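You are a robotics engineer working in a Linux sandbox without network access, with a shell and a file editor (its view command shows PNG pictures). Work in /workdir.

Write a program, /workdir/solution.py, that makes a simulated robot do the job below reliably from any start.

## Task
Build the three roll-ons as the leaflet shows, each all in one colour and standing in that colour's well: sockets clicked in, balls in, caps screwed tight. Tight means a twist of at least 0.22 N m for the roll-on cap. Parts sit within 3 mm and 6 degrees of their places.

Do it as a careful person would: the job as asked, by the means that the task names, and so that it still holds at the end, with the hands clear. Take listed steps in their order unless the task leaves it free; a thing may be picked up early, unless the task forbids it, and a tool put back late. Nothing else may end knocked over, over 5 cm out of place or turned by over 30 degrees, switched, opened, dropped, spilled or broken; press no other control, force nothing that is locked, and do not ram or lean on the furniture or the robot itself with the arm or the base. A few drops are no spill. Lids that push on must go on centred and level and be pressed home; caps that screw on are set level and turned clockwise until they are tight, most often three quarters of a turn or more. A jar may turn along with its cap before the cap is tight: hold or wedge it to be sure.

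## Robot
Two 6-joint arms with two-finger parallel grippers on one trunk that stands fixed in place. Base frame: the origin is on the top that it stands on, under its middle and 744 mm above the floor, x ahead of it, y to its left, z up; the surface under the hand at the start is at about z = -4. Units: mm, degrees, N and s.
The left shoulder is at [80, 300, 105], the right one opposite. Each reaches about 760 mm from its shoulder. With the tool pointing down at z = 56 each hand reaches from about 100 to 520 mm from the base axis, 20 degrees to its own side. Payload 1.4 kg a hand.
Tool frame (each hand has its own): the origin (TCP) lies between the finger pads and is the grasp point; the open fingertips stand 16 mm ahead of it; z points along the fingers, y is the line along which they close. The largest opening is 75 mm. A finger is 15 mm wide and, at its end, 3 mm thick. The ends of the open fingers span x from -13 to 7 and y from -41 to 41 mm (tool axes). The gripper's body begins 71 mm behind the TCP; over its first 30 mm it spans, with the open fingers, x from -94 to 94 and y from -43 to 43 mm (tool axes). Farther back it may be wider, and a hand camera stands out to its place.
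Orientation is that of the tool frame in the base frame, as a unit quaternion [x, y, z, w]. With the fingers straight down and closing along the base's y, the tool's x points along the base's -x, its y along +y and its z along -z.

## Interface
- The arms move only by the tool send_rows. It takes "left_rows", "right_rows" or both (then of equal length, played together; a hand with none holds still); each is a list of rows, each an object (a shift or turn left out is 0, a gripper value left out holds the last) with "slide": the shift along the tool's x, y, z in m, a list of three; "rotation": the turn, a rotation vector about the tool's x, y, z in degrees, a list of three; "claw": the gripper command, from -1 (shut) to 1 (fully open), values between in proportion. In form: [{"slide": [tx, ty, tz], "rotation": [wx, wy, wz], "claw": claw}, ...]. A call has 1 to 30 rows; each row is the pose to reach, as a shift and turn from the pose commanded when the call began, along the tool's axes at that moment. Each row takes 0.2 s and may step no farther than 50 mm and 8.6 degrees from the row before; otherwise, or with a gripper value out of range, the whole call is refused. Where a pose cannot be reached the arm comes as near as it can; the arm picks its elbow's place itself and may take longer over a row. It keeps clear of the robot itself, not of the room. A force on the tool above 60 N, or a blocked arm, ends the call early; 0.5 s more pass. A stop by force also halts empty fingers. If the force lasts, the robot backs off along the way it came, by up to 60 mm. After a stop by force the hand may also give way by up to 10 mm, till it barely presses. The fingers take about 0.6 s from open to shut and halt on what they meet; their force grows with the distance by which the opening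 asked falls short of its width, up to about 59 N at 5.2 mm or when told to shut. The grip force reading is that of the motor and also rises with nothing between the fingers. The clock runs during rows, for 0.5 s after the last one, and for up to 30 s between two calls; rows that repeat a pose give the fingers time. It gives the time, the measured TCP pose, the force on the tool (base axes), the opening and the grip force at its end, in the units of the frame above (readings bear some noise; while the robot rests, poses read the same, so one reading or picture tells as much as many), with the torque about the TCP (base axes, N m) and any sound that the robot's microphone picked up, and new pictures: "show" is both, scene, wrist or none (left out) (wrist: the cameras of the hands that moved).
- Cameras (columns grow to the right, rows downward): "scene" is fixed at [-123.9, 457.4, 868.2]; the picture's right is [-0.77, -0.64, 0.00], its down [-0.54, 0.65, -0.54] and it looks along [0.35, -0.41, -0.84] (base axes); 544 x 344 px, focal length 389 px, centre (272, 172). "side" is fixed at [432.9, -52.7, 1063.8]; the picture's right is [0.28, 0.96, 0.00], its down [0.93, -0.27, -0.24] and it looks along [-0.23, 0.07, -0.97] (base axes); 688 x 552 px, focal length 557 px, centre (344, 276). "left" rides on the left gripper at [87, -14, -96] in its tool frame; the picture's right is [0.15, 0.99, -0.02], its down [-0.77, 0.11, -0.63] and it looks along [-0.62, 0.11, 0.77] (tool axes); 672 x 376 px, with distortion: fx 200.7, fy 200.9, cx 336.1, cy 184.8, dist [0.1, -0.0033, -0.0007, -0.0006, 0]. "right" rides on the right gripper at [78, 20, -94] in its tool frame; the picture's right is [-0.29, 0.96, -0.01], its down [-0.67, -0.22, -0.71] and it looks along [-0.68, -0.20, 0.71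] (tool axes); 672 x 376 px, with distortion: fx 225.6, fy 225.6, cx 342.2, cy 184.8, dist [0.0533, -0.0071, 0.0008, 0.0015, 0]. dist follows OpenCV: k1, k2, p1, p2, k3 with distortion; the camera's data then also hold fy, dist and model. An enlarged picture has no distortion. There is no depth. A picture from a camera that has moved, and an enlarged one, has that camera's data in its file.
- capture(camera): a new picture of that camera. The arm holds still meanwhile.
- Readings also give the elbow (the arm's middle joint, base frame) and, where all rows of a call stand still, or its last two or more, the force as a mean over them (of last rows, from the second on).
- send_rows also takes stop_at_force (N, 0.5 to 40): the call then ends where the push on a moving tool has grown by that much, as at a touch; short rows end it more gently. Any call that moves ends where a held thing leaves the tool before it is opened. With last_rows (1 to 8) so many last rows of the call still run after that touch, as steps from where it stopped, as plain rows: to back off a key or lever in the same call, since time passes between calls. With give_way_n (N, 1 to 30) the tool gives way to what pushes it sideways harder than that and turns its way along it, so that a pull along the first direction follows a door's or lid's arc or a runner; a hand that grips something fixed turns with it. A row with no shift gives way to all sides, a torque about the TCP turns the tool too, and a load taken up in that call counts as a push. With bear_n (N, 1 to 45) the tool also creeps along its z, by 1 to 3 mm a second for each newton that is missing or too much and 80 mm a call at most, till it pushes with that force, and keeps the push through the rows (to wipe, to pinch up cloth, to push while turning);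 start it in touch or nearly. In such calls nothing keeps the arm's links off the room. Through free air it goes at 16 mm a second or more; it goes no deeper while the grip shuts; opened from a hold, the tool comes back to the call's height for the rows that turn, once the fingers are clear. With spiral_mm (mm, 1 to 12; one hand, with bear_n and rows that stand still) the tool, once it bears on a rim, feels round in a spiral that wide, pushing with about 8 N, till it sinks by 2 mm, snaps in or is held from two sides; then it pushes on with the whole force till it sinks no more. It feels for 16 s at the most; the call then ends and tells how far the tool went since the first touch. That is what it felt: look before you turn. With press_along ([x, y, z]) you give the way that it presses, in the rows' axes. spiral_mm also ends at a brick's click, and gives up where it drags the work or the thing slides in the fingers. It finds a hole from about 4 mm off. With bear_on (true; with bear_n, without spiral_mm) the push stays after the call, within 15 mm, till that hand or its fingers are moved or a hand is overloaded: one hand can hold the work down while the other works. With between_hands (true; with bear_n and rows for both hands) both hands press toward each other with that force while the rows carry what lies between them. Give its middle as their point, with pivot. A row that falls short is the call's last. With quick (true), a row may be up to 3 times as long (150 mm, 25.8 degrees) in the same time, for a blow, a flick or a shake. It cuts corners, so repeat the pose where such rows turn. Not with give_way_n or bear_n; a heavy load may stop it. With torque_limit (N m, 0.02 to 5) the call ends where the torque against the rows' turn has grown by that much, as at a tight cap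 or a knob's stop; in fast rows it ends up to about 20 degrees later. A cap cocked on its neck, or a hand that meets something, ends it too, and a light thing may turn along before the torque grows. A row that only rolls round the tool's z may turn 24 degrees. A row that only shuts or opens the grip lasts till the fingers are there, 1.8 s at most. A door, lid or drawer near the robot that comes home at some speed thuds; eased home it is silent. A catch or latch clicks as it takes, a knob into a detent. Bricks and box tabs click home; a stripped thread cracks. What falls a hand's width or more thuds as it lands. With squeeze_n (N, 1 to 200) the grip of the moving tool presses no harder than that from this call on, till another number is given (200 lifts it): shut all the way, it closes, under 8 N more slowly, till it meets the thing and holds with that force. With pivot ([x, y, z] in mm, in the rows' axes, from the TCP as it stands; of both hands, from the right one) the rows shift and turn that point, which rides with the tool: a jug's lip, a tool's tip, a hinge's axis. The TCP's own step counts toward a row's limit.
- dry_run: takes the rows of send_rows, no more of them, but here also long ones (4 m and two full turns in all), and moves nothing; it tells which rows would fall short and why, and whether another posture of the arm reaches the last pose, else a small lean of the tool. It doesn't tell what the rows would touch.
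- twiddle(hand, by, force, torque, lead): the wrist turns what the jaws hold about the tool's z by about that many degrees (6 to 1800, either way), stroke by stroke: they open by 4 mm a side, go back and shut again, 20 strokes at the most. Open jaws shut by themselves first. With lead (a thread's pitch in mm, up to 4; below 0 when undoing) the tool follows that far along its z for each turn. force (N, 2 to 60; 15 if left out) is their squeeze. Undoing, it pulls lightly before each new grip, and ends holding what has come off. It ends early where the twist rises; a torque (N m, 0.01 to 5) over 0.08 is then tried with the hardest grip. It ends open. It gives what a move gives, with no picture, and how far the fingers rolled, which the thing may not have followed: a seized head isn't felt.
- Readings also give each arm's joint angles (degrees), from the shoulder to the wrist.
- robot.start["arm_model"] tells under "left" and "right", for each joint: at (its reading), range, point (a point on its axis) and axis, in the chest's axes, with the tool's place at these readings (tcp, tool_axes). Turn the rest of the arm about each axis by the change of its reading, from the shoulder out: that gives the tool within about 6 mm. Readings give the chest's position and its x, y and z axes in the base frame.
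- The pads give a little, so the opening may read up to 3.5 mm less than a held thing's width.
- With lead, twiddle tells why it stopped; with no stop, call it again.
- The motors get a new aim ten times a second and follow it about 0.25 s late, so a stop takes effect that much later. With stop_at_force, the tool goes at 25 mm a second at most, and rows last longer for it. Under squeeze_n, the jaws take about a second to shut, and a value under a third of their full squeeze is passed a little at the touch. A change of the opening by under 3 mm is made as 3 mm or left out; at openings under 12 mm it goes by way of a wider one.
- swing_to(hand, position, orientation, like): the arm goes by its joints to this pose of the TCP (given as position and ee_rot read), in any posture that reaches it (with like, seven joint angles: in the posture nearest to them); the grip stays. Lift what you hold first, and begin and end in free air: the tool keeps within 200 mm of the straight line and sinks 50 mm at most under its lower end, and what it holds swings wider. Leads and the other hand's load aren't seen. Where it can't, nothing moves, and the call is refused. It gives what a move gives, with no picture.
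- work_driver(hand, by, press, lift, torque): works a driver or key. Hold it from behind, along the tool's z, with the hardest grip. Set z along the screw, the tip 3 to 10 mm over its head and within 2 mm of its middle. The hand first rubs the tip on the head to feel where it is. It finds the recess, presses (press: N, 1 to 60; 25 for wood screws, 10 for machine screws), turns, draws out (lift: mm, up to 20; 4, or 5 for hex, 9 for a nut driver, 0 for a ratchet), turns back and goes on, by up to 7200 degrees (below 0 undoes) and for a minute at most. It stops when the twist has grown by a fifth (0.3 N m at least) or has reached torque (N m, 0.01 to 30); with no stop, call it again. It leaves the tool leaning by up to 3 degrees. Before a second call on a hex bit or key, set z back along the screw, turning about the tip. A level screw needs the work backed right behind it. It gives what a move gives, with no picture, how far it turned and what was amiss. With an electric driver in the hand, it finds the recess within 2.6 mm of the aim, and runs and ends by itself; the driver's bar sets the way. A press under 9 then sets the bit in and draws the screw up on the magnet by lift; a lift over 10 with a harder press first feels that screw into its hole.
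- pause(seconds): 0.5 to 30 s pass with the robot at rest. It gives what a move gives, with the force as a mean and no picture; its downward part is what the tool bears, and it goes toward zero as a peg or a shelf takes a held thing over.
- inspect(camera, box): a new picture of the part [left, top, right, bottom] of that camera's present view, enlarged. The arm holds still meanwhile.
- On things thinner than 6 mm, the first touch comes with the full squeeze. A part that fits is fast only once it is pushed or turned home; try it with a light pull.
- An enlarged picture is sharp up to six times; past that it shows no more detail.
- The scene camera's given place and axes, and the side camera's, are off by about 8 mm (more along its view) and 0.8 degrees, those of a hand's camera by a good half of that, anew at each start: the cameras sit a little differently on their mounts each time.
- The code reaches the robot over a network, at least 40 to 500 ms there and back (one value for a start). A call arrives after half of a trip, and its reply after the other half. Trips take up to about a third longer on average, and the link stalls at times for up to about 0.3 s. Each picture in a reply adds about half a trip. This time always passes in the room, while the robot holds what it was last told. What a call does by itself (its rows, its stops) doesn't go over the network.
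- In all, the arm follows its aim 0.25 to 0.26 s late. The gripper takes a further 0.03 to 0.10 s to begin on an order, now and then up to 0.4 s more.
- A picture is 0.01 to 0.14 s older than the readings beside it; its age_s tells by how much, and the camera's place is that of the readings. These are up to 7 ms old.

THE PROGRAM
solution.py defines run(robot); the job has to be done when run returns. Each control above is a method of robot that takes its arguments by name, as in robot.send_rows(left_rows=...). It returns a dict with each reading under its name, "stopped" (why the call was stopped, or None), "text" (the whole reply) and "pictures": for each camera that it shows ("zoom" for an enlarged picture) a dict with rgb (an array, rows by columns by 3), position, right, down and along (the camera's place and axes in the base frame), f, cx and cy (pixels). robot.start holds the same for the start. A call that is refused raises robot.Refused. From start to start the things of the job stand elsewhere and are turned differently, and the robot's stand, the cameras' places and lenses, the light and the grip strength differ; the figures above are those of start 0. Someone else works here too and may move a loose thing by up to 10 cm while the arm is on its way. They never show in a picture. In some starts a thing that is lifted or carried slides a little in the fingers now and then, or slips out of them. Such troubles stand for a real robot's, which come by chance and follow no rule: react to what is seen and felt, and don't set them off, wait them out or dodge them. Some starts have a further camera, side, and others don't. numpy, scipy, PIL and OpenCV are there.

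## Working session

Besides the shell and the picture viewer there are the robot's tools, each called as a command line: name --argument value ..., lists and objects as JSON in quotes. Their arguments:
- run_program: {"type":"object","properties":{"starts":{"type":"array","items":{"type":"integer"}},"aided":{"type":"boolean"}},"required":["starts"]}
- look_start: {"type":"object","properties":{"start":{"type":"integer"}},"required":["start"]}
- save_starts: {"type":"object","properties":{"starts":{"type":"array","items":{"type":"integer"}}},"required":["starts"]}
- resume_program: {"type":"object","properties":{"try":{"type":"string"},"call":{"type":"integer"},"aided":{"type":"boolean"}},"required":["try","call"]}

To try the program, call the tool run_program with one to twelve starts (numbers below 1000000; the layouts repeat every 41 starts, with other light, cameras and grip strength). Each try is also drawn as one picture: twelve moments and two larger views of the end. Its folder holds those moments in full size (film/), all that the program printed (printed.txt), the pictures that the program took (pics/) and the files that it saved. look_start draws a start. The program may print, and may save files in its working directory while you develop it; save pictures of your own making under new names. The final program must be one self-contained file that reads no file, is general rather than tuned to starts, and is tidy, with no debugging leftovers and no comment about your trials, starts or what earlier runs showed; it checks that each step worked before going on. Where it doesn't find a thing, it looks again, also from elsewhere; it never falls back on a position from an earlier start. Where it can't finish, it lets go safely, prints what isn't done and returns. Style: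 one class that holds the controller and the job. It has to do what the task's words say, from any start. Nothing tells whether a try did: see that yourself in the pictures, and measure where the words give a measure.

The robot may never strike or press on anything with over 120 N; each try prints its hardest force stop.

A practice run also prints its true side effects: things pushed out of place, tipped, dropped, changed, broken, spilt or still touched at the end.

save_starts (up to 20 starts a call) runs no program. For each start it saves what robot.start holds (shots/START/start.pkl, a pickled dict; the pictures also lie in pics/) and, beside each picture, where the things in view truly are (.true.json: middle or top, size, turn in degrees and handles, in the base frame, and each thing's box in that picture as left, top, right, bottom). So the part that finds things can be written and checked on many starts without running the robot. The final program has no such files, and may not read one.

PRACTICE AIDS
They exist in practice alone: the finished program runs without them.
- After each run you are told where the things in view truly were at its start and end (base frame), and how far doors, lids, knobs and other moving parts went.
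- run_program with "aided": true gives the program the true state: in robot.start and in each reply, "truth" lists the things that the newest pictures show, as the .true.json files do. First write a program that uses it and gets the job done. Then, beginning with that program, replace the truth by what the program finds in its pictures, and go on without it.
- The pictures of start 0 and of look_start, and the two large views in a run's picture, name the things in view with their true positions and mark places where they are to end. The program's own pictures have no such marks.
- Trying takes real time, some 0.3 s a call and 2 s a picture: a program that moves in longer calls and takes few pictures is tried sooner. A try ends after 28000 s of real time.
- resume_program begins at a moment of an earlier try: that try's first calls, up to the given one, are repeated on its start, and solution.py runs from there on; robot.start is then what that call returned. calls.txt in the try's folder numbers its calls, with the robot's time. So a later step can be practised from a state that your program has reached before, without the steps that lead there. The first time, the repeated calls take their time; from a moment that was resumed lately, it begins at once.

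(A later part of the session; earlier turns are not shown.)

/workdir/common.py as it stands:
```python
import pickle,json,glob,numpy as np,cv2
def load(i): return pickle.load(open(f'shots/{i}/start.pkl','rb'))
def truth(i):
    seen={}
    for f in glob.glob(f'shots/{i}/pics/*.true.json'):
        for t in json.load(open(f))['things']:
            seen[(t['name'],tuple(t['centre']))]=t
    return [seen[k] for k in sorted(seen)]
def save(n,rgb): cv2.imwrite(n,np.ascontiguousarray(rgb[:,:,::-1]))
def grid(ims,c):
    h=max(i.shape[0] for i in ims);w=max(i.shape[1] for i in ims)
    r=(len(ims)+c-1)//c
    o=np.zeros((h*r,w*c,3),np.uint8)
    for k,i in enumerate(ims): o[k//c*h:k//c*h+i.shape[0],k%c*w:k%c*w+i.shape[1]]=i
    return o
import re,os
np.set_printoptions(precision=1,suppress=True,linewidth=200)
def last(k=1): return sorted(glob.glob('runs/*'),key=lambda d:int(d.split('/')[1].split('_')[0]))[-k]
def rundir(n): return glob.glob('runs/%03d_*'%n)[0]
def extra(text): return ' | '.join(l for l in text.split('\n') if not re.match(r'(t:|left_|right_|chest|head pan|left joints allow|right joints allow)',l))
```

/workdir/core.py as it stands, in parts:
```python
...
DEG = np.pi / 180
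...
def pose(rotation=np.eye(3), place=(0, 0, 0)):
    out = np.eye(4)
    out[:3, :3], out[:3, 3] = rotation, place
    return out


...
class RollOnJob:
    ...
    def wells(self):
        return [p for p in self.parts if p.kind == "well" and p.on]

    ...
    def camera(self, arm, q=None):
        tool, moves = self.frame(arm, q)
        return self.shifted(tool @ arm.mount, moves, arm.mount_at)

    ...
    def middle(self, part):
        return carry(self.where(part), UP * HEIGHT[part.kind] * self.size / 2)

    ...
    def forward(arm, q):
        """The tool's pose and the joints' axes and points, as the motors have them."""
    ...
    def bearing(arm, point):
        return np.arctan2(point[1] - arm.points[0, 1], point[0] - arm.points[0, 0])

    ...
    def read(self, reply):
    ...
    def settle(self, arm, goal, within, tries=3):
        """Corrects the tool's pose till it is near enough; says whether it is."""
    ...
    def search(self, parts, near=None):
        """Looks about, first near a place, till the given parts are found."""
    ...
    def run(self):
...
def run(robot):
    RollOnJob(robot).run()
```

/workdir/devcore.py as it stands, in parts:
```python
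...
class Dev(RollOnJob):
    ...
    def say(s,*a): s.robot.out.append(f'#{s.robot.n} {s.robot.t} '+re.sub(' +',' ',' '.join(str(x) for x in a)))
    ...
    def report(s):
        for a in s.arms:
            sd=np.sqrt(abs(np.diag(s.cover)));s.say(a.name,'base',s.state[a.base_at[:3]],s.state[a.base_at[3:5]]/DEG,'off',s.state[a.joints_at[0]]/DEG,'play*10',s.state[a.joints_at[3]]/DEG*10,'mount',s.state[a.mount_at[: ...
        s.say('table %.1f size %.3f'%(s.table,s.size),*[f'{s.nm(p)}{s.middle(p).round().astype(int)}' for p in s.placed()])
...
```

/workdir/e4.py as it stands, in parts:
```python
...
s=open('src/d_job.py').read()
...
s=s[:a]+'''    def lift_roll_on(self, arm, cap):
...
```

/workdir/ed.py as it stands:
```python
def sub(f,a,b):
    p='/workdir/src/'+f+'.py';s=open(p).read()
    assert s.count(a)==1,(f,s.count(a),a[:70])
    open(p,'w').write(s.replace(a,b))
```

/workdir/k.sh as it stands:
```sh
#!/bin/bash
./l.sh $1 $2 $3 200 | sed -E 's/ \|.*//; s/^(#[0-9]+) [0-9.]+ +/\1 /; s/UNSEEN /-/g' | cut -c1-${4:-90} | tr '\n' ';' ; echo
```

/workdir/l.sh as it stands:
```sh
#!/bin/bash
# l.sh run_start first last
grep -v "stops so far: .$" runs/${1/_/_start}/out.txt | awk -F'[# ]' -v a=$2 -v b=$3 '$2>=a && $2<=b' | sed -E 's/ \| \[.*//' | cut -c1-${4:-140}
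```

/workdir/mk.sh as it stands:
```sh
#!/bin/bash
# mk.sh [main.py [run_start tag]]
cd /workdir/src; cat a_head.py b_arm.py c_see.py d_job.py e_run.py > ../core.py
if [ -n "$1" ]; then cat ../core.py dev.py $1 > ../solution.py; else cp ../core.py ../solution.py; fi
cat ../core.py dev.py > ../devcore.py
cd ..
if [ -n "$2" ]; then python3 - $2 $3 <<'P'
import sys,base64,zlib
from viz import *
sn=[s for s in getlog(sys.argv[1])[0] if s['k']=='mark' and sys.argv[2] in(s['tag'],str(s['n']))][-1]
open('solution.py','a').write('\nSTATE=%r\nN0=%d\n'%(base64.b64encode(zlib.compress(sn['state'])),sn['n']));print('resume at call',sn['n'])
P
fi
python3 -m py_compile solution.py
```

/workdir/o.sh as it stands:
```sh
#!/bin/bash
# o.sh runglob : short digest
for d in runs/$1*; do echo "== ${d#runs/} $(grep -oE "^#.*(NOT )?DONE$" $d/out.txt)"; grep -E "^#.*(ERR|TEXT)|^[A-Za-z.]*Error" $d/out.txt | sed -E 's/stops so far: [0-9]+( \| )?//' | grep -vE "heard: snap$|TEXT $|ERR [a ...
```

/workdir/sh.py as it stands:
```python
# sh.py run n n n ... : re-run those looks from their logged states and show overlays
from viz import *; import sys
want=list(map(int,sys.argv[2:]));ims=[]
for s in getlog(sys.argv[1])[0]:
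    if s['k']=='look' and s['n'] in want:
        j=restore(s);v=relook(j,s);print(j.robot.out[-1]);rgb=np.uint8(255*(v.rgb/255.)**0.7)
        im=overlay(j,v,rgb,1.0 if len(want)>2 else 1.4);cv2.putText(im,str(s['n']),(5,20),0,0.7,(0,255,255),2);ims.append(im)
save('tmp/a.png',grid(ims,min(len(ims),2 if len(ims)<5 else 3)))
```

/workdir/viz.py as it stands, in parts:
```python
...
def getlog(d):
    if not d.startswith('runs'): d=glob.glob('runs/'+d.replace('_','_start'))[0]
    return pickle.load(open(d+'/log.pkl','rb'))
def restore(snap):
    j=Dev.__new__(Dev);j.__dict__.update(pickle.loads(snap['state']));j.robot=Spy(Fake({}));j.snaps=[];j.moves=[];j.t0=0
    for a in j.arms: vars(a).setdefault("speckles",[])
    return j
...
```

View /workdir/tmp/a.png

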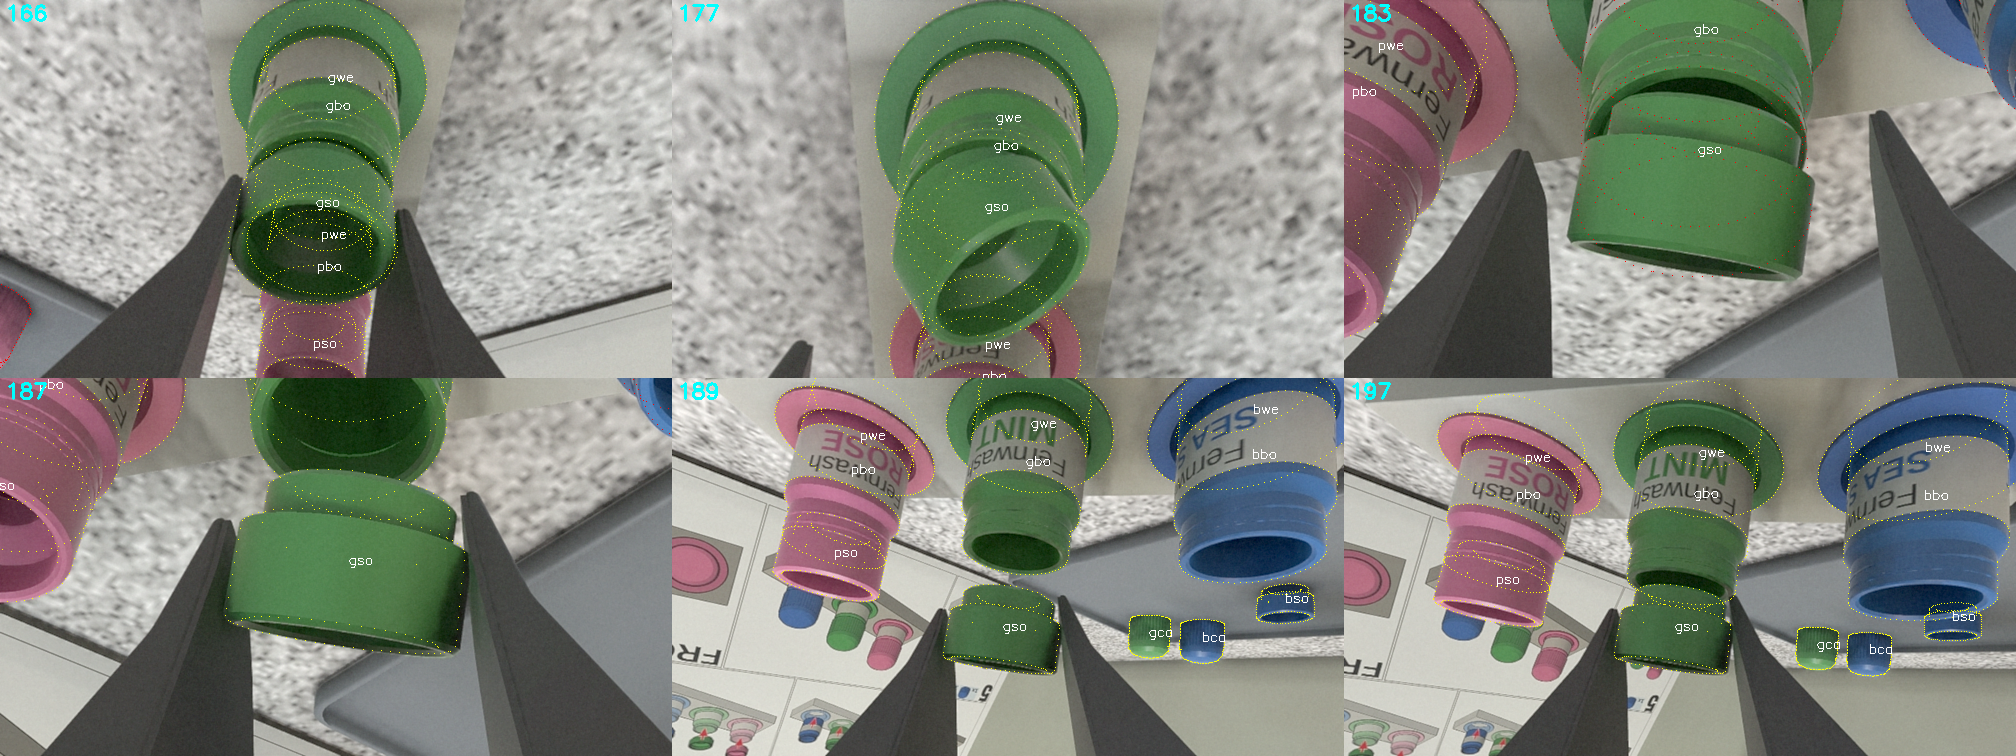

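```bash
cd /workdir && export OMP_NUM_THREADS=1 && python3 - <<'P'
import glob,re,numpy as np
F=[];bad=[]
for f in sorted(glob.glob('runs/02[456]*/out.txt')+glob.glob('runs/03[13]*/out.txt')):
    L=open(f).read().split('\n')
    for i,l in enumerate(L):
        m=re.search(r' bear (.) \[ ?(\S+) +(\S+) +(\S+?) ?\] moved (.*) w (\S+)',l)
        if m and float(m[6])>30:
            sn=any('snap' in x for x in L[i-3:i])
            off=[x for x in L[i-4:i] if ' off ' in x]
            pl=[x for x in L[:i] if ' plan ' in x][-1].split('plan')[1]
            if sn: F.append(float(m[4]))
            else: bad.append((f[5:-8],l.split()[0],m[2],m[3],m[4],m[5],off[-1].split('off')[1][:34] if off else '',pl))
print(len(F),np.percentile(F,[5,25,50,75,95,100]))
for b in bad: print(*b)
P
grep -l "would meet" runs/0[23]*/out.txt; python3 - <<'P'
from viz import *
for d,n in (('033_266',189),('033_261',201)):
    S,M=getlog(d);s=[s for s in S if s['k']=='look' and s['n']<=n][-1];j=restore(s)
    for a in j.arms:
        t,ax,p=j.forward(a,a.q);print(d,s['n'],a.name,a.q/DEG,'tcp',t[:3,3],'x',t[:3,0],'elbow',p[2],'wrist',p[3],'cam',j.camera(a)[0][:3,3])
P
./k.sh 033_261 192 210 60
```

```text
176 [11.6   18.375 29.3   34.5   38.75  46.7  ]
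024_start52 #129 -2.1 0.2 47.4 [ 0.3 0.4 -19. ]  pso [-0.1 -0. 5.6] tilt 0.3 F [ 3  pso left 55.1 [0. 0.] lean 0 
026_start35 #272 -1.1 1. 22.2 [ -4. -2. -15.9]   wba right 58.9 [ 0. -15.] lean 16 
026_start35 #325 -1.1 -0.2 23.9 [ -6.1 0.1 -15.1]   wba right 56.3 [ 0. -30.] lean 16 
033_start270 #155 0.7 -1.7 50.6 [ -2.8 -0.4 -11.7]  gso [-0.2 0.1 6.2] tilt 0.4 F [ 2  gso left 60.2 [ 0. 30.] lean 0 
033_start270 #173 -3.5 4.1 44.9 [ 1.1 -3.9 -13.2]   gso left 65.6 [8. 0.] lean 8 
033_start270 #216 1.2 0.6 27.1 [ -8.8 -4.6 -13.1]  gso [ 2.8 4. 10.9] tilt 1.3 F [-0  gso right 65.6 [8. 0.] lean 8 
runs/021_start1/out.txt
runs/021_start28/out.txt
runs/022_start29/out.txt
runs/033_start261/out.txt
runs/033_start266/out.txt
033_266 189 left [ 71.7  48.5  53.   76.   88.6 -85.9] tcp [ 247.8 -140.5   48.8] x [ 0.9  0.4 -0. ] elbow [128.4  93.4 279.9] wrist [ 207.5 -145.8  290. ] cam [321.7 -86.2 144.4]
033_266 189 right [  0.3 -14.1 109.7  82.7  90.9  -0.9] tcp [ 228.4 -302.5  155.4] x [-1. -0. -0.] elbow [  15.6 -300.   360.9] wrist [ 265.2 -298.9  396.9] cam [ 146.5 -291.   243.6]
033_261 201 left [69.4 42.2 56.4 64.1 89.1  2.7] tcp [ 223.5 -149.4   81. ] x [-0.4  0.9 -0.3] elbow [129.2 115.3 300.5] wrist [ 217.3 -120.   323.4] cam [175.8 -46.4 141.4]
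033_261 201 right [  1.1 -15.4 110.3  83.6  91.3   3.4] tcp [ 221.6 -297.9  157.1] x [-1.  0. -0.] elbow [   9.7 -301.   359.4] wrist [ 258.9 -296.   398.5] cam [ 141.7 -285.   251.3]
#194 TEXT heard: snap;#194 bear l [-0.9 1.6 34. ] moved [ -1.9 0.4 -16.2] w 40.3;#198 look l f905 gwe bwe gbo bbo gso bso;#198 off bso [-0.5 0.8 0. ] tilt 2.1;#198 off bso [-0. 0.2 -0.5] tilt 0.3;#198 MARK pba real 345 cpu 25;#198 plan wba left 58.2 [15. 0.] lean 8 ;#201 look l f231 wba wba;#202 TEXT left hand out of reach, approached as far as the a;#203 ERR advance the arm fell short;#206 MARK pba real 358 cpu 28;#206 plan wba left 56.5 [15. 0.] lean 16 ;#210 look l f231 wba wba;
```

```bash
cd /workdir && export OMP_NUM_THREADS=1 && python3 - <<'P'
import glob,re,numpy as np
np.set_printoptions(precision=1,suppress=True)
R={'so':[],'bo':[],'ca':[]}
for f in sorted(glob.glob('runs/02[456]*/out.txt')+glob.glob('runs/03[13]*/out.txt')):
    L=open(f).read().split('\n');prev=None
    for l in L:
        m=re.search(r'^#(\d+) .* off .(so|bo|ca) \[ ?(\S+) +(\S+) +(\S+?) ?\] tilt (\S+) F',l)
        if m and prev and int(m[1])==int(prev[1])+1: R[m[2]].append((np.hypot(float(m[3]),float(m[4])),float(m[5])))
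        prev=m
for k,v in R.items():
    v=np.array(v);print(k,len(v),'xy',np.percentile(v[:,0],[50,90]),v[np.argsort(-v[:,0])[:8]].ravel(),'z',np.sort(v[:,1])[-8:])
P
```

```text
so 183 xy [0.7 1.8] [ 5.5 12.1  5.3 11.3  4.9 10.9  4.1  6.6  3.2  6.5  2.6  7.4  2.6  3.3
  2.5  6.2] z [ 7.7  7.7  8.2  8.2  8.4 10.9 11.3 12.1]
bo 359 xy [0.6 1.2] [ 4.6 17.2  3.4 16.2  2.1 -1.3  2.1 -0.2  1.8 -1.7  1.7 -0.3  1.6 -1.
  1.6  0. ] z [ 2.2  2.6  2.6  3.6  3.9  4.  16.2 17.2]
ca 180 xy [0.7 1.6] [ 4.1 12.3  2.9 28.8  2.6  6.5  2.5  5.7  2.4 29.4  2.4 10.5  2.   9.9
  1.9 18.7] z [10.5 12.3 14.7 18.7 21.3 26.7 28.8 29.4]
```

```bash
cd /workdir && export OMP_NUM_THREADS=1 && cat > t40.py <<'P'
import glob,re,sys
for f in sorted(f for a in sys.argv[1:] for f in glob.glob('runs/%s*/out.txt'%a)):
    L=open(f).read().split('\n');prev=None
    for i,l in enumerate(L):
        m=re.search(r'^#(\d+) .* off .(so|bo|ca) \[ ?(\S+) +(\S+) +(\S+?) ?\] tilt (\S+) F',l)
        if m and prev and int(m[1])==int(prev[1])+1 and m[2]=='ca' and float(m[5])>9.5:
            print(f[5:-8],m[1],' ;'.join(re.sub(r'^#\d+ \S+ +| w \S+$|off .ca ','',x)[:52] for x in L[i-1:i+7] if 'look' not in x and 'MARK' not in x))
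        prev=m
P
python3 t40.py '02[456]' '03[13]'
```

```text
024_start67 535 [ 0.6 0.4 31.8] tilt 0.5 F [-1.4 -3.2 -1.3] ;[ 2.7 3.1 12.3] tilt 1.8 F [-2. -2.8 -1.2] ;loosen bca 8.2 ;[5.6 6. 5.3] tilt 0.7 ;ERR advance it sits askew ;plan bca left 61.6 [ 0. 45.] lean 0 
025_start16 337 [ 0.1 0. 33.2] tilt 0.6 F [4.2 3.9 2.4] ;[ 1.3 2.6 28.8] tilt 2.5 F [-0.1 -0.1 7.9] ;ERR advance it does not go on ;[ 0.9 -0.2 53.4] tilt 1.5 F [5.1 4.4 2.1] ;[ 1. 0.5 34.3] tilt 0.2 F [-1. -2.4 0.3]
025_start16 359 [ 0.9 0.6 32.7] tilt 0.3 F [-3. -3.6 -2.1] ;[ 1. 2.2 29.4] tilt 2.5 F [-0.5 -0.7 5.3] ;ERR advance it does not go on ;[ 1.1 0.4 52. ] tilt 0.9 F [1.9 3.5 1.1] ;[-0.4 1.2 33.6] tilt 0.4 F [1.8 2.8 1.1]
025_start18 540 [ 0.5 0.6 31.5] tilt 0.5 F [-0.3 -0.4 -2.1] ;[ 1.4 1.3 18.7] tilt 1.7 F [1.4 1.3 2. ] ;ERR advance it does not go on ;[-0. -0.4 45.5] tilt 0.1 F [3.4 3.8 1.4] ;[ 0.1 -0. 32.8] tilt 0.3 F [-1.3 -2.5 -1. ]
026_start32 310 [ 0.6 0.2 32.3] tilt 0.4 F [ 0.2 -1.1 -1.1] ;[ 1. 0.2 14.7] tilt 0.8 F [ 1.4 -1.6 1.5] ;ERR advance it does not go on ;[-0.1 0.6 46.3] tilt 0.4 F [-0.2 1.8 -0.3] ;[-0.1 -1.1 32.1] tilt 0.2 F [ 1.2 -1.8 -0.1]
031_start119 434 [-0.6 -0.4 31.1] tilt 0.2 F [2.2 1.4 1.3] ;[1.4 1.4 9.9] tilt 0.7 F [2.7 2.5 1. ] ;twist -70 of -70 [-2.6 -3.7 9.1] ;agree 0.942 ;agree 0.973 ;loosen gbo held 1.8
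031_start190 566 [-0.9 -0.4 30.5] tilt 0.6 F [-1.7 -2.9 -1.2] ;[ 0.6 2.3 10.5] tilt 1.1 F [0.1 0.4 0.8] ;[-0.1 0.4 5.7] tilt 0.4 ;[-0. 0.1 5.7] tilt 0.2 ;plan bca left 61.7 [ 0. 45.] lean 0 
033_start263 328 [ 0.6 0.3 31.1] tilt 0.4 F [-2.2 -2.6 -1.3] ;[ 1. 1.4 21.3] tilt 2.4 F [1.9 2.3 8.4] ;[-0.2 -0.1 6.3] tilt 0.6 ;[-0.2 -0.1 6.2] tilt 0.3 ;plan pca right 64.5 [8. 0.] lean 8 
033_start263 544 [ 0.5 0.2 32.6] tilt 0.4 F [-2.3 1.7 -0.3] ;[ 1.6 -0.3 26.7] tilt 2.2 F [ 0.7 -0.7 10.1] ;[0.1 0.1 5.7] tilt 0.4 ;[0.1 0.1 5.7] tilt 0.2 ;plan bca left 55.9 [16. 45.] lean 16 
```

```bash
cd /workdir && export OMP_NUM_THREADS=1 && python3 - <<'P'
from ed import sub
sub('b_arm','''        away = max([arm.side * self.bearing(arm, self.middle(part)) + 45 * DEG
                    for part in (*self.wells(), *parts)] + [0])
''','''        away = 0
        for point in map(self.middle, (*self.wells(), *parts)):
            berth = max(45 * DEG, 280 / norm((point - arm.points[0])[:2]))
            away = max(away, arm.side * self.bearing(arm, point) + berth)
''')
P
cat > src/m10.py <<'P'
_lu=Dev.line_up
def line_up(s,arm,part,target):
    above=_lu(s,arm,part,target);done=s.__dict__.setdefault('inj',[])
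    if part.kind=='cap' and part.colour not in done:
        done.append(part.colour);d={'pink':(2.5,0,0),'green':(0,3.5,0),'blue':(-3.2,-3.2,0)}[part.colour]
        f=lambda h:pose(place=d)@above(h)
        s.say('TEXT SHIFT',d);s.settle(arm,f(30*s.size+4),0.8);return f
    return above
Dev.line_up=line_up
def main(s):
    s.robot.errs=-4
    s.run();s.report();s.say('DONE' if all(p.home for p in s.parts[3:]) else 'NOT DONE')
P
./mk.sh m10.py
```

```text
(no output)
```

run_program --starts '[266,261,16,263]'

```text
start 266: the program ran to its end; ended at 1111 s after 649 calls; force stops 0; side effects: none; picture: runs/034_start266/film.png
truly, at the start (base frame, mm): marble holder middle [404.0, 106.0, 5.0], turned 4.0 degrees; roll-on bottle middle [380.0, -198.0, 27.0], turned 174.0 degrees; roller ball middle [251.0, -131.0, 11.0], turned -79.0 degrees; roll-on bottle middle [400.0, -265.0, 27.0], turned -128.0 degrees; roller ball middle [269.0, -209.0, 11.0], turned -167.0 degrees; roll-on bottle middle [386.0, 286.0, 27.0], turned -111.0 degrees; roller ball middle [287.0, -287.0, 11.0], turned -165.0 degrees; ball socket middle [245.0, 399.0, 7.0], turned 18.0 degrees; roll-on cap middle [380.0, 441.0, 17.0], turned 33.0 degrees; ball socket middle [282.0, 466.0, 7.0], turned 81.0 degrees; roll-on cap middle [380.0, 370.0, 17.0], turned -93.0 degrees; ball socket middle [264.0, 303.0, 7.0], turned 177.0 degrees; roll-on cap middle [391.0, -84.0, 17.0], turned 7.0 degrees; parts tray middle [320.0, 374.0, -2.0], turned -97.0 degrees; parts tray middle [330.0, -195.0, -2.0], turned -77.0 degrees; roll-on set leaflet middle [684.0, 139.0, 124.0], turned -94.0 degrees
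truly, at the end (base frame, mm): marble holder middle [404.0, 106.0, 5.0], turned 4.0 degrees; roll-on bottle middle [331.0, 101.0, 31.0], turned -82.0 degrees; roller ball middle [331.0, 101.0, 74.0], turned -56.0 degrees; roll-on bottle middle [404.0, 106.0, 31.0], turned -78.0 degrees; roller ball middle [477.0, 111.0, 74.0], turned 169.0 degrees; roll-on bottle middle [476.0, 111.0, 31.0], turned -86.0 degrees; roller ball middle [404.0, 106.0, 74.0], turned -109.0 degrees; ball socket middle [331.0, 101.0, 66.0], turned 35.0 degrees; roll-on cap middle [331.0, 101.0, 72.0], turned -131.0 degrees; roll-on cap middle [404.0, 106.0, 72.0], turned 168.0 degrees; ball socket middle [476.0, 111.0, 66.0], turned 109.0 degrees; roll-on cap middle [476.0, 111.0, 72.0], turned -16.0 degrees; parts tray middle [320.0, 374.0, -2.0], turned -97.0 degrees; parts tray middle [330.0, -195.0, -2.0], turned -77.0 degrees

start 261: the program ran to its end; ended at 1162 s after 685 calls; force stops 0; side effects: none; picture: runs/034_start261/film.png
truly, at the start (base frame, mm): marble holder middle [330.0, 81.0, 14.0], turned -179.0 degrees; roll-on bottle middle [325.0, -121.0, 38.0], turned -21.0 degrees; roller ball middle [232.0, -146.0, 20.0], turned 79.0 degrees; roll-on bottle middle [349.0, -304.0, 38.0], turned 16.0 degrees; roller ball middle [240.0, -230.0, 20.0], turned 27.0 degrees; roll-on bottle middle [351.0, -233.0, 38.0], turned -152.0 degrees; roller ball middle [249.0, -314.0, 20.0], turned -141.0 degrees; ball socket middle [257.0, 275.0, 16.0], turned -64.0 degrees; roll-on cap middle [394.0, 258.0, 27.0], turned 130.0 degrees; ball socket middle [258.0, 332.0, 16.0], turned -52.0 degrees; roll-on cap middle [372.0, 438.0, 27.0], turned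 115.0 degrees; ball socket middle [239.0, 425.0, 16.0], turned 133.0 degrees; roll-on cap middle [367.0, 351.0, 27.0], turned 163.0 degrees; parts tray middle [316.0, 348.0, 6.0], turned -85.0 degrees; parts tray middle [298.0, -224.0, 6.0], turned -84.0 degrees; roll-on set leaflet middle [609.0, 119.0, 132.0], turned -95.0 degrees
truly, at the end (base frame, mm): marble holder middle [330.0, 81.0, 14.0], turned -179.0 degrees; roll-on bottle middle [411.0, 83.0, 43.0], turned 39.0 degrees; roller ball middle [411.0, 83.0, 91.0], turned 151.0 degrees; roll-on bottle middle [331.0, 81.0, 43.0], turned -112.0 degrees; roller ball middle [248.0, 78.0, 91.0], turned 91.0 degrees; roll-on bottle middle [248.0, 78.0, 43.0], turned -52.0 degrees; roller ball middle [331.0, 81.0, 91.0], turned -28.0 degrees; ball socket middle [411.0, 83.0, 83.0], turned 36.0 degrees; roll-on cap middle [411.0, 83.0, 90.0], turned 7.0 degrees; ball socket middle [331.0, 81.0, 83.0], turned -92.0 degrees; roll-on cap middle [331.0, 81.0, 90.0], turned -45.0 degrees; ball socket middle [248.0, 78.0, 83.0], turned 53.0 degrees; roll-on cap middle [248.0, 78.0, 90.0], turned 79.0 degrees; parts tray middle [316.0, 348.0, 6.0], turned -85.0 degrees; parts tray middle [298.0, -224.0, 6.0], turned -84.0 degrees; roll-on set leaflet middle [609.0, 119.0, 132.0], turned -95.0 degrees

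start 16: the program ran to its end; ended at 1068 s after 700 calls; force stops 0; side effects: none; picture: runs/034_start16/film.png
truly, at the start (base frame, mm): marble holder middle [359.0, 69.0, 9.0], turned -106.0 degrees; roll-on bottle middle [344.0, 379.0, 33.0], turned 164.0 degrees; roller ball middle [281.0, -179.0, 15.0], turned -97.0 degrees; roll-on bottle middle [353.0, 280.0, 33.0], turned -175.0 degrees; roller ball middle [259.0, -265.0, 15.0], turned -37.0 degrees; roll-on bottle middle [343.0, 464.0, 33.0], turned -66.0 degrees; roller ball middle [285.0, -341.0, 15.0], turned 140.0 degrees; ball socket middle [237.0, 440.0, 10.0], turned -32.0 degrees; roll-on cap middle [384.0, -269.0, 22.0], turned 70.0 degrees; ball socket middle [237.0, 372.0, 10.0], turned 82.0 degrees; roll-on cap middle [399.0, -349.0, 22.0], turned 92.0 degrees; ball socket middle [235.0, 296.0, 10.0], turned -47.0 degrees; roll-on cap middle [386.0, -188.0, 22.0], turned -71.0 degrees; parts tray middle [341.0, -259.0, 0.0], turned -89.0 degrees; parts tray middle [282.0, 366.0, 0.0], turned -91.0 degrees; roll-on set leaflet middle [611.0, 81.0, 126.0], turned -86.0 degrees
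truly, at the end (base frame, mm): marble holder middle [359.0, 69.0, 9.0], turned -106.0 degrees; roll-on bottle middle [381.0, 148.0, 38.0], turned 154.0 degrees; roller ball middle [337.0, -10.0, 87.0], turned -53.0 degrees; roll-on bottle middle [359.0, 68.0, 38.0], turned -154.0 degrees; roller ball middle [359.0, 68.0, 87.0], turned 72.0 degrees; roll-on bottle middle [337.0, -10.0, 38.0], turned -170.0 degrees; roll-on cap middle [381.0, 148.0, 85.0], turned -27.0 degrees; ball socket middle [359.0, 68.0, 78.0], turned 93.0 degrees; roll-on cap middle [359.0, 68.0, 85.0], turned 111.0 degrees; ball socket middle [337.0, -10.0, 78.0], turned -115.0 degrees; roll-on cap middle [337.0, -10.0, 85.0], turned -50.0 degrees; parts tray middle [282.0, 366.0, 0.0], turned -91.0 degrees; parts tray middle [341.0, -259.0, 0.0], turned -89.0 degrees

start 263: the program ran to its end; ended at 1029 s after 656 calls; force stops 0; side effects: none; picture: runs/034_start263/film.png
truly, at the start (base frame, mm): marble holder middle [342.0, 40.0, 13.0], turned 47.0 degrees; roll-on bottle middle [375.0, 423.0, 35.0], turned -1.0 degrees; roller ball middle [248.0, -191.0, 18.0], turned 92.0 degrees; roll-on bottle middle [349.0, -374.0, 35.0], turned -171.0 degrees; roller ball middle [233.0, -246.0, 18.0], turned 20.0 degrees; roll-on bottle middle [378.0, 310.0, 35.0], turned -158.0 degrees; roller ball middle [221.0, -368.0, 18.0], turned 126.0 degrees; ball socket middle [249.0, 271.0, 14.0], turned -78.0 degrees; roll-on cap middle [383.0, -272.0, 25.0], turned 12.0 degrees; ball socket middle [277.0, 417.0, 14.0], turned -34.0 degrees; roll-on cap middle [345.0, -215.0, 25.0], turned -119.0 degrees; ball socket middle [234.0, 343.0, 14.0], turned -86.0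 degrees; roll-on cap middle [369.0, 242.0, 25.0], turned 122.0 degrees; parts tray middle [305.0, 335.0, 5.0], turned -91.0 degrees; parts tray middle [301.0, -274.0, 5.0], turned -93.0 degrees; roll-on set leaflet middle [629.0, -12.0, 131.0], turned -94.0 degrees
truly, at the end (base frame, mm): marble holder middle [342.0, 40.0, 13.0], turned 47.0 degrees; roll-on bottle middle [290.0, -15.0, 39.0], turned -47.0 degrees; roller ball middle [393.0, 95.0, 84.0], turned 117.0 degrees; roll-on bottle middle [342.0, 40.0, 39.0], turned -74.0 degrees; roller ball middle [342.0, 40.0, 84.0], turned 116.0 degrees; roll-on bottle middle [393.0, 95.0, 39.0], turned 130.0 degrees; roller ball middle [290.0, -15.0, 84.0], turned -100.0 degrees; ball socket middle [290.0, -15.0, 76.0], turned -123.0 degrees; roll-on cap middle [290.0, -15.0, 82.0], turned 8.0 degrees; ball socket middle [342.0, 40.0, 76.0], turned -73.0 degrees; roll-on cap middle [342.0, 40.0, 82.0], turned 158.0 degrees; ball socket middle [393.0, 95.0, 76.0], turned -154.0 degrees; roll-on cap middle [393.0, 95.0, 82.0], turned 60.0 degrees; parts tray middle [305.0, 335.0, 5.0], turned -91.0 degrees; parts tray middle [301.0, -274.0, 5.0], turned -93.0 degrees
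```

```bash
cd /workdir && ./o.sh 034 90 8 | grep -v SHIFT; for d in runs/034*; do echo "= $d"; grep -A7 SHIFT $d/out.txt | grep -E "SHIFT|off .ca|twist|loosen .ca|UNSEEN .ca" | sed -E 's/^#[0-9]+ [0-9.]+ +//; s/ F \[.* ([-0-9.]+) ?\].*/ F\1/; s/TEXT SHIFT/\n/; s/off .ca //; s/twist.*/twist/' | tr '\n' ' ' | sed 's/  (/\n(/g' | cut -c1-150; echo; done
```

```text
== 034_start16 #700 1067.5 DONE
#37 something has been moved
#483 something has been moved
#594 something has been moved
== 034_start261 #685 1162.2 DONE
#520 something has been moved
#528 the grip missed it #540
#583 it sits askew
== 034_start263 #656 1028.7 DONE
#550 something has been moved
== 034_start266 #649 1110.7 DONE
#37 something has been moved
#547 something has been moved
= runs/034_start16

(2.5, 0, 0) [ 2.4 3.1 30.5] tilt 2.5 F6.1 [-0.3 -0.4 6.8] tilt 0.9 [-0.2 -0.3 6.6] tilt 0.5 
(0, 3.5, 0) [-2.6 5.7 30. ] tilt 2.5 F8.4 loosen gca 15.6 [-0.5 3.5 21.1] tilt 4.8 
(-3.2, -3.2, 0) [ 0.1 1.8 30.1] tilt 3.8 F9.4 loosen bca 13.0 [ 0.2 0.6 20.2] tilt 11.6 

= runs/034_start261

(2.5, 0, 0) [1.3 0.8 5.9] tilt 0.2 F1.9 twist 
(0, 3.5, 0) [1.3 2.9 6.3] tilt 0.5 F2.4 twist 
(-3.2, -3.2, 0) [-2.3 -3.9 28.8] tilt 2.5 F16.6 loosen bca 18.0 [-5. -9.4 19.5] tilt 8.2 

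= runs/034_start263

(2.5, 0, 0) [ 1.3 0.1 10.1] tilt 0.7 F-0.1 twist 
(0, 3.5, 0) [-1.4 1.8 4.9] tilt 0.4 F1.7 twist 
(-3.2, -3.2, 0) [-3.4 -2.7 25.5] tilt 2.7 F8.7 loosen bca 14.2 [-4.7 -5.7 17.9] tilt 6.7 

= runs/034_start266

(2.5, 0, 0) [ 1.8 0.3 25. ] tilt 2.1 F17.3 [-0.8 1.4 5.6] tilt 2.9 [-0.5 0.9 5.7] tilt 0.9 
(0, 3.5, 0) [0.4 1.9 9.3] tilt 1.1 F0.2 twist 
(-3.2, -3.2, 0) [-1.8 -2.9 25.3] tilt 2.4 F7.6 loosen bca 13.5 [-4.2 -1.7 18.3] tilt 12.9 
```

```bash
cd /workdir && export OMP_NUM_THREADS=1 && ./k.sh 034_261 518 600 56; python3 sh.py 034_261 520 523 525 527 537 539 583 >/dev/null
```

```text
#520 loosen bca 18.0;#520 look l f731 gwe bwe gbo bbo gca bca(18);#520 ERR advance something has been moved;#520 MARK bca real 1191 cpu 65;#520 off bca [-5. -9.4 19.5] tilt 8.2;#520 plan bca left 60.3 [16. 0.] lean 16 ;#523 look l f231 pwe gwe bwe pbo gbo bbo pca gca bca;#526 look l f704 gwe gbo gca -bca;#527 look l f231 pwe gwe bwe pbo gbo bbo pca gca bca;#528 ERR advance the grip missed it;#531 MARK bca real 1213 cpu 67;#531 off bca [-3.5 -8.3 18.8] tilt 10.7;#531 plan bca left 59.8 [0. 0.] lean 0 ;#535 look l f231 pwe gwe bwe pbo gbo bbo pca gca bca;#537 look l f805 gwe gbo gca -bca;#538 look l f231 pwe gwe bwe pbo gbo bbo pca gca bca;#540 ERR advance the grip missed it;#543 MARK bca real 1242 cpu 69;#543 off bca [-2.9 -8. 18.6] tilt 11.7;#543 plan bca right 58.2 [16. 0.] lean 16 ;#548 look r f218 pwe gwe bwe pbo gbo bbo pca gca bca;#551 look r f669 gwe gbo gca -bca;#552 look r f218 pwe gwe bwe pbo gbo bbo pca gca bca;#554 grip bca -0.8;#556 look r f680 gwe gbo gca -bca;#558 loosen bca held 1.4;#558 look r f422 pwe gwe bwe pbo gbo bbo bso pca gca bca;#558 off bca [ 2. 6.4 49. ] tilt 20.9 F [1. 2. 0.4] w 49;#562 look r f481 pwe gwe bwe pbo gbo bbo bso pca gca bca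;#562 off bca [ 1.6 -1.2 34.4] tilt 19.3 F [-1.4 -1.2 -0.;#566 look r f489 pwe gwe bwe pbo gbo bbo bso pca gca bca;#566 off bca [ 1. -0.5 34.5] tilt 18.1 F [-0.6 -2.6 -1.4;#569 look r f492 pwe gwe bwe pbo gbo bbo bso pca gca bca;#569 off bca [ 0.1 -0.4 33.9] tilt 18.0 F [1.1 1.4 1.3] ;#574 look r f473 pwe gwe bwe pbo gbo bbo bso pca gca bca;#574 off bca [-0.6 1. 35. ] tilt 20.2 F [-2. -3.4 -2.7] ;#576 look r f489 pwe gwe bwe pbo gbo bbo bso pca gca bca;#576 off bca [-0.6 -0. 35.1] tilt 18.5 F [-2.4 -3.1 -1.6;#578 off bca [-0. -0. 34.8] tilt 20.2 F [1.6 3.4 0.5] w ;#579 off bca [ 0.2 1.3 18.4] tilt 15.9 F [-1.6 -2.9 1.7];#583 look r f754 gwe bwe gbo bbo gca bca(8);#583 off bca [ 0. -0.6 15.4] tilt 4.8;#583 ERR advance it sits askew;#583 MARK bca real 1317 cpu 75;#583 off bca [ 0. -0.6 15.4] tilt 4.8;#583 plan bca left 57.2 [24. 0.] lean 24 ;#588 look l f231 pwe gwe pbo gbo pca gca;#589 loosen bwe 12.5;#589 look l f848 gwe bwe gbo bbo gca bca(3);#592 look l f667 pwe gwe bwe pbo gbo bbo pca gca bca;#594 grip bca 0.2;#596 loosen bca held 2.7;#596 look l f638 pwe gwe pbo gbo pca gca bca(3) gap2.32;#598 look l f360 pwe gwe bwe pbo gbo bbo bso pca gca bca;#598 off bca [-1. 3.8 45.4] tilt 0.5 F [ 1.1 -2. 0.9] w ;#600 look l f360 pwe gwe bwe pbo gbo bbo bso pca gca bca;#600 off bca [-0.1 0.1 35. ] tilt 0.3 F [0.5 0.2 1. ] w ;#600 off bca [-0.1 0.1 35. ] tilt 0.3 F [0.5 0.2 1. ] w ;
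```

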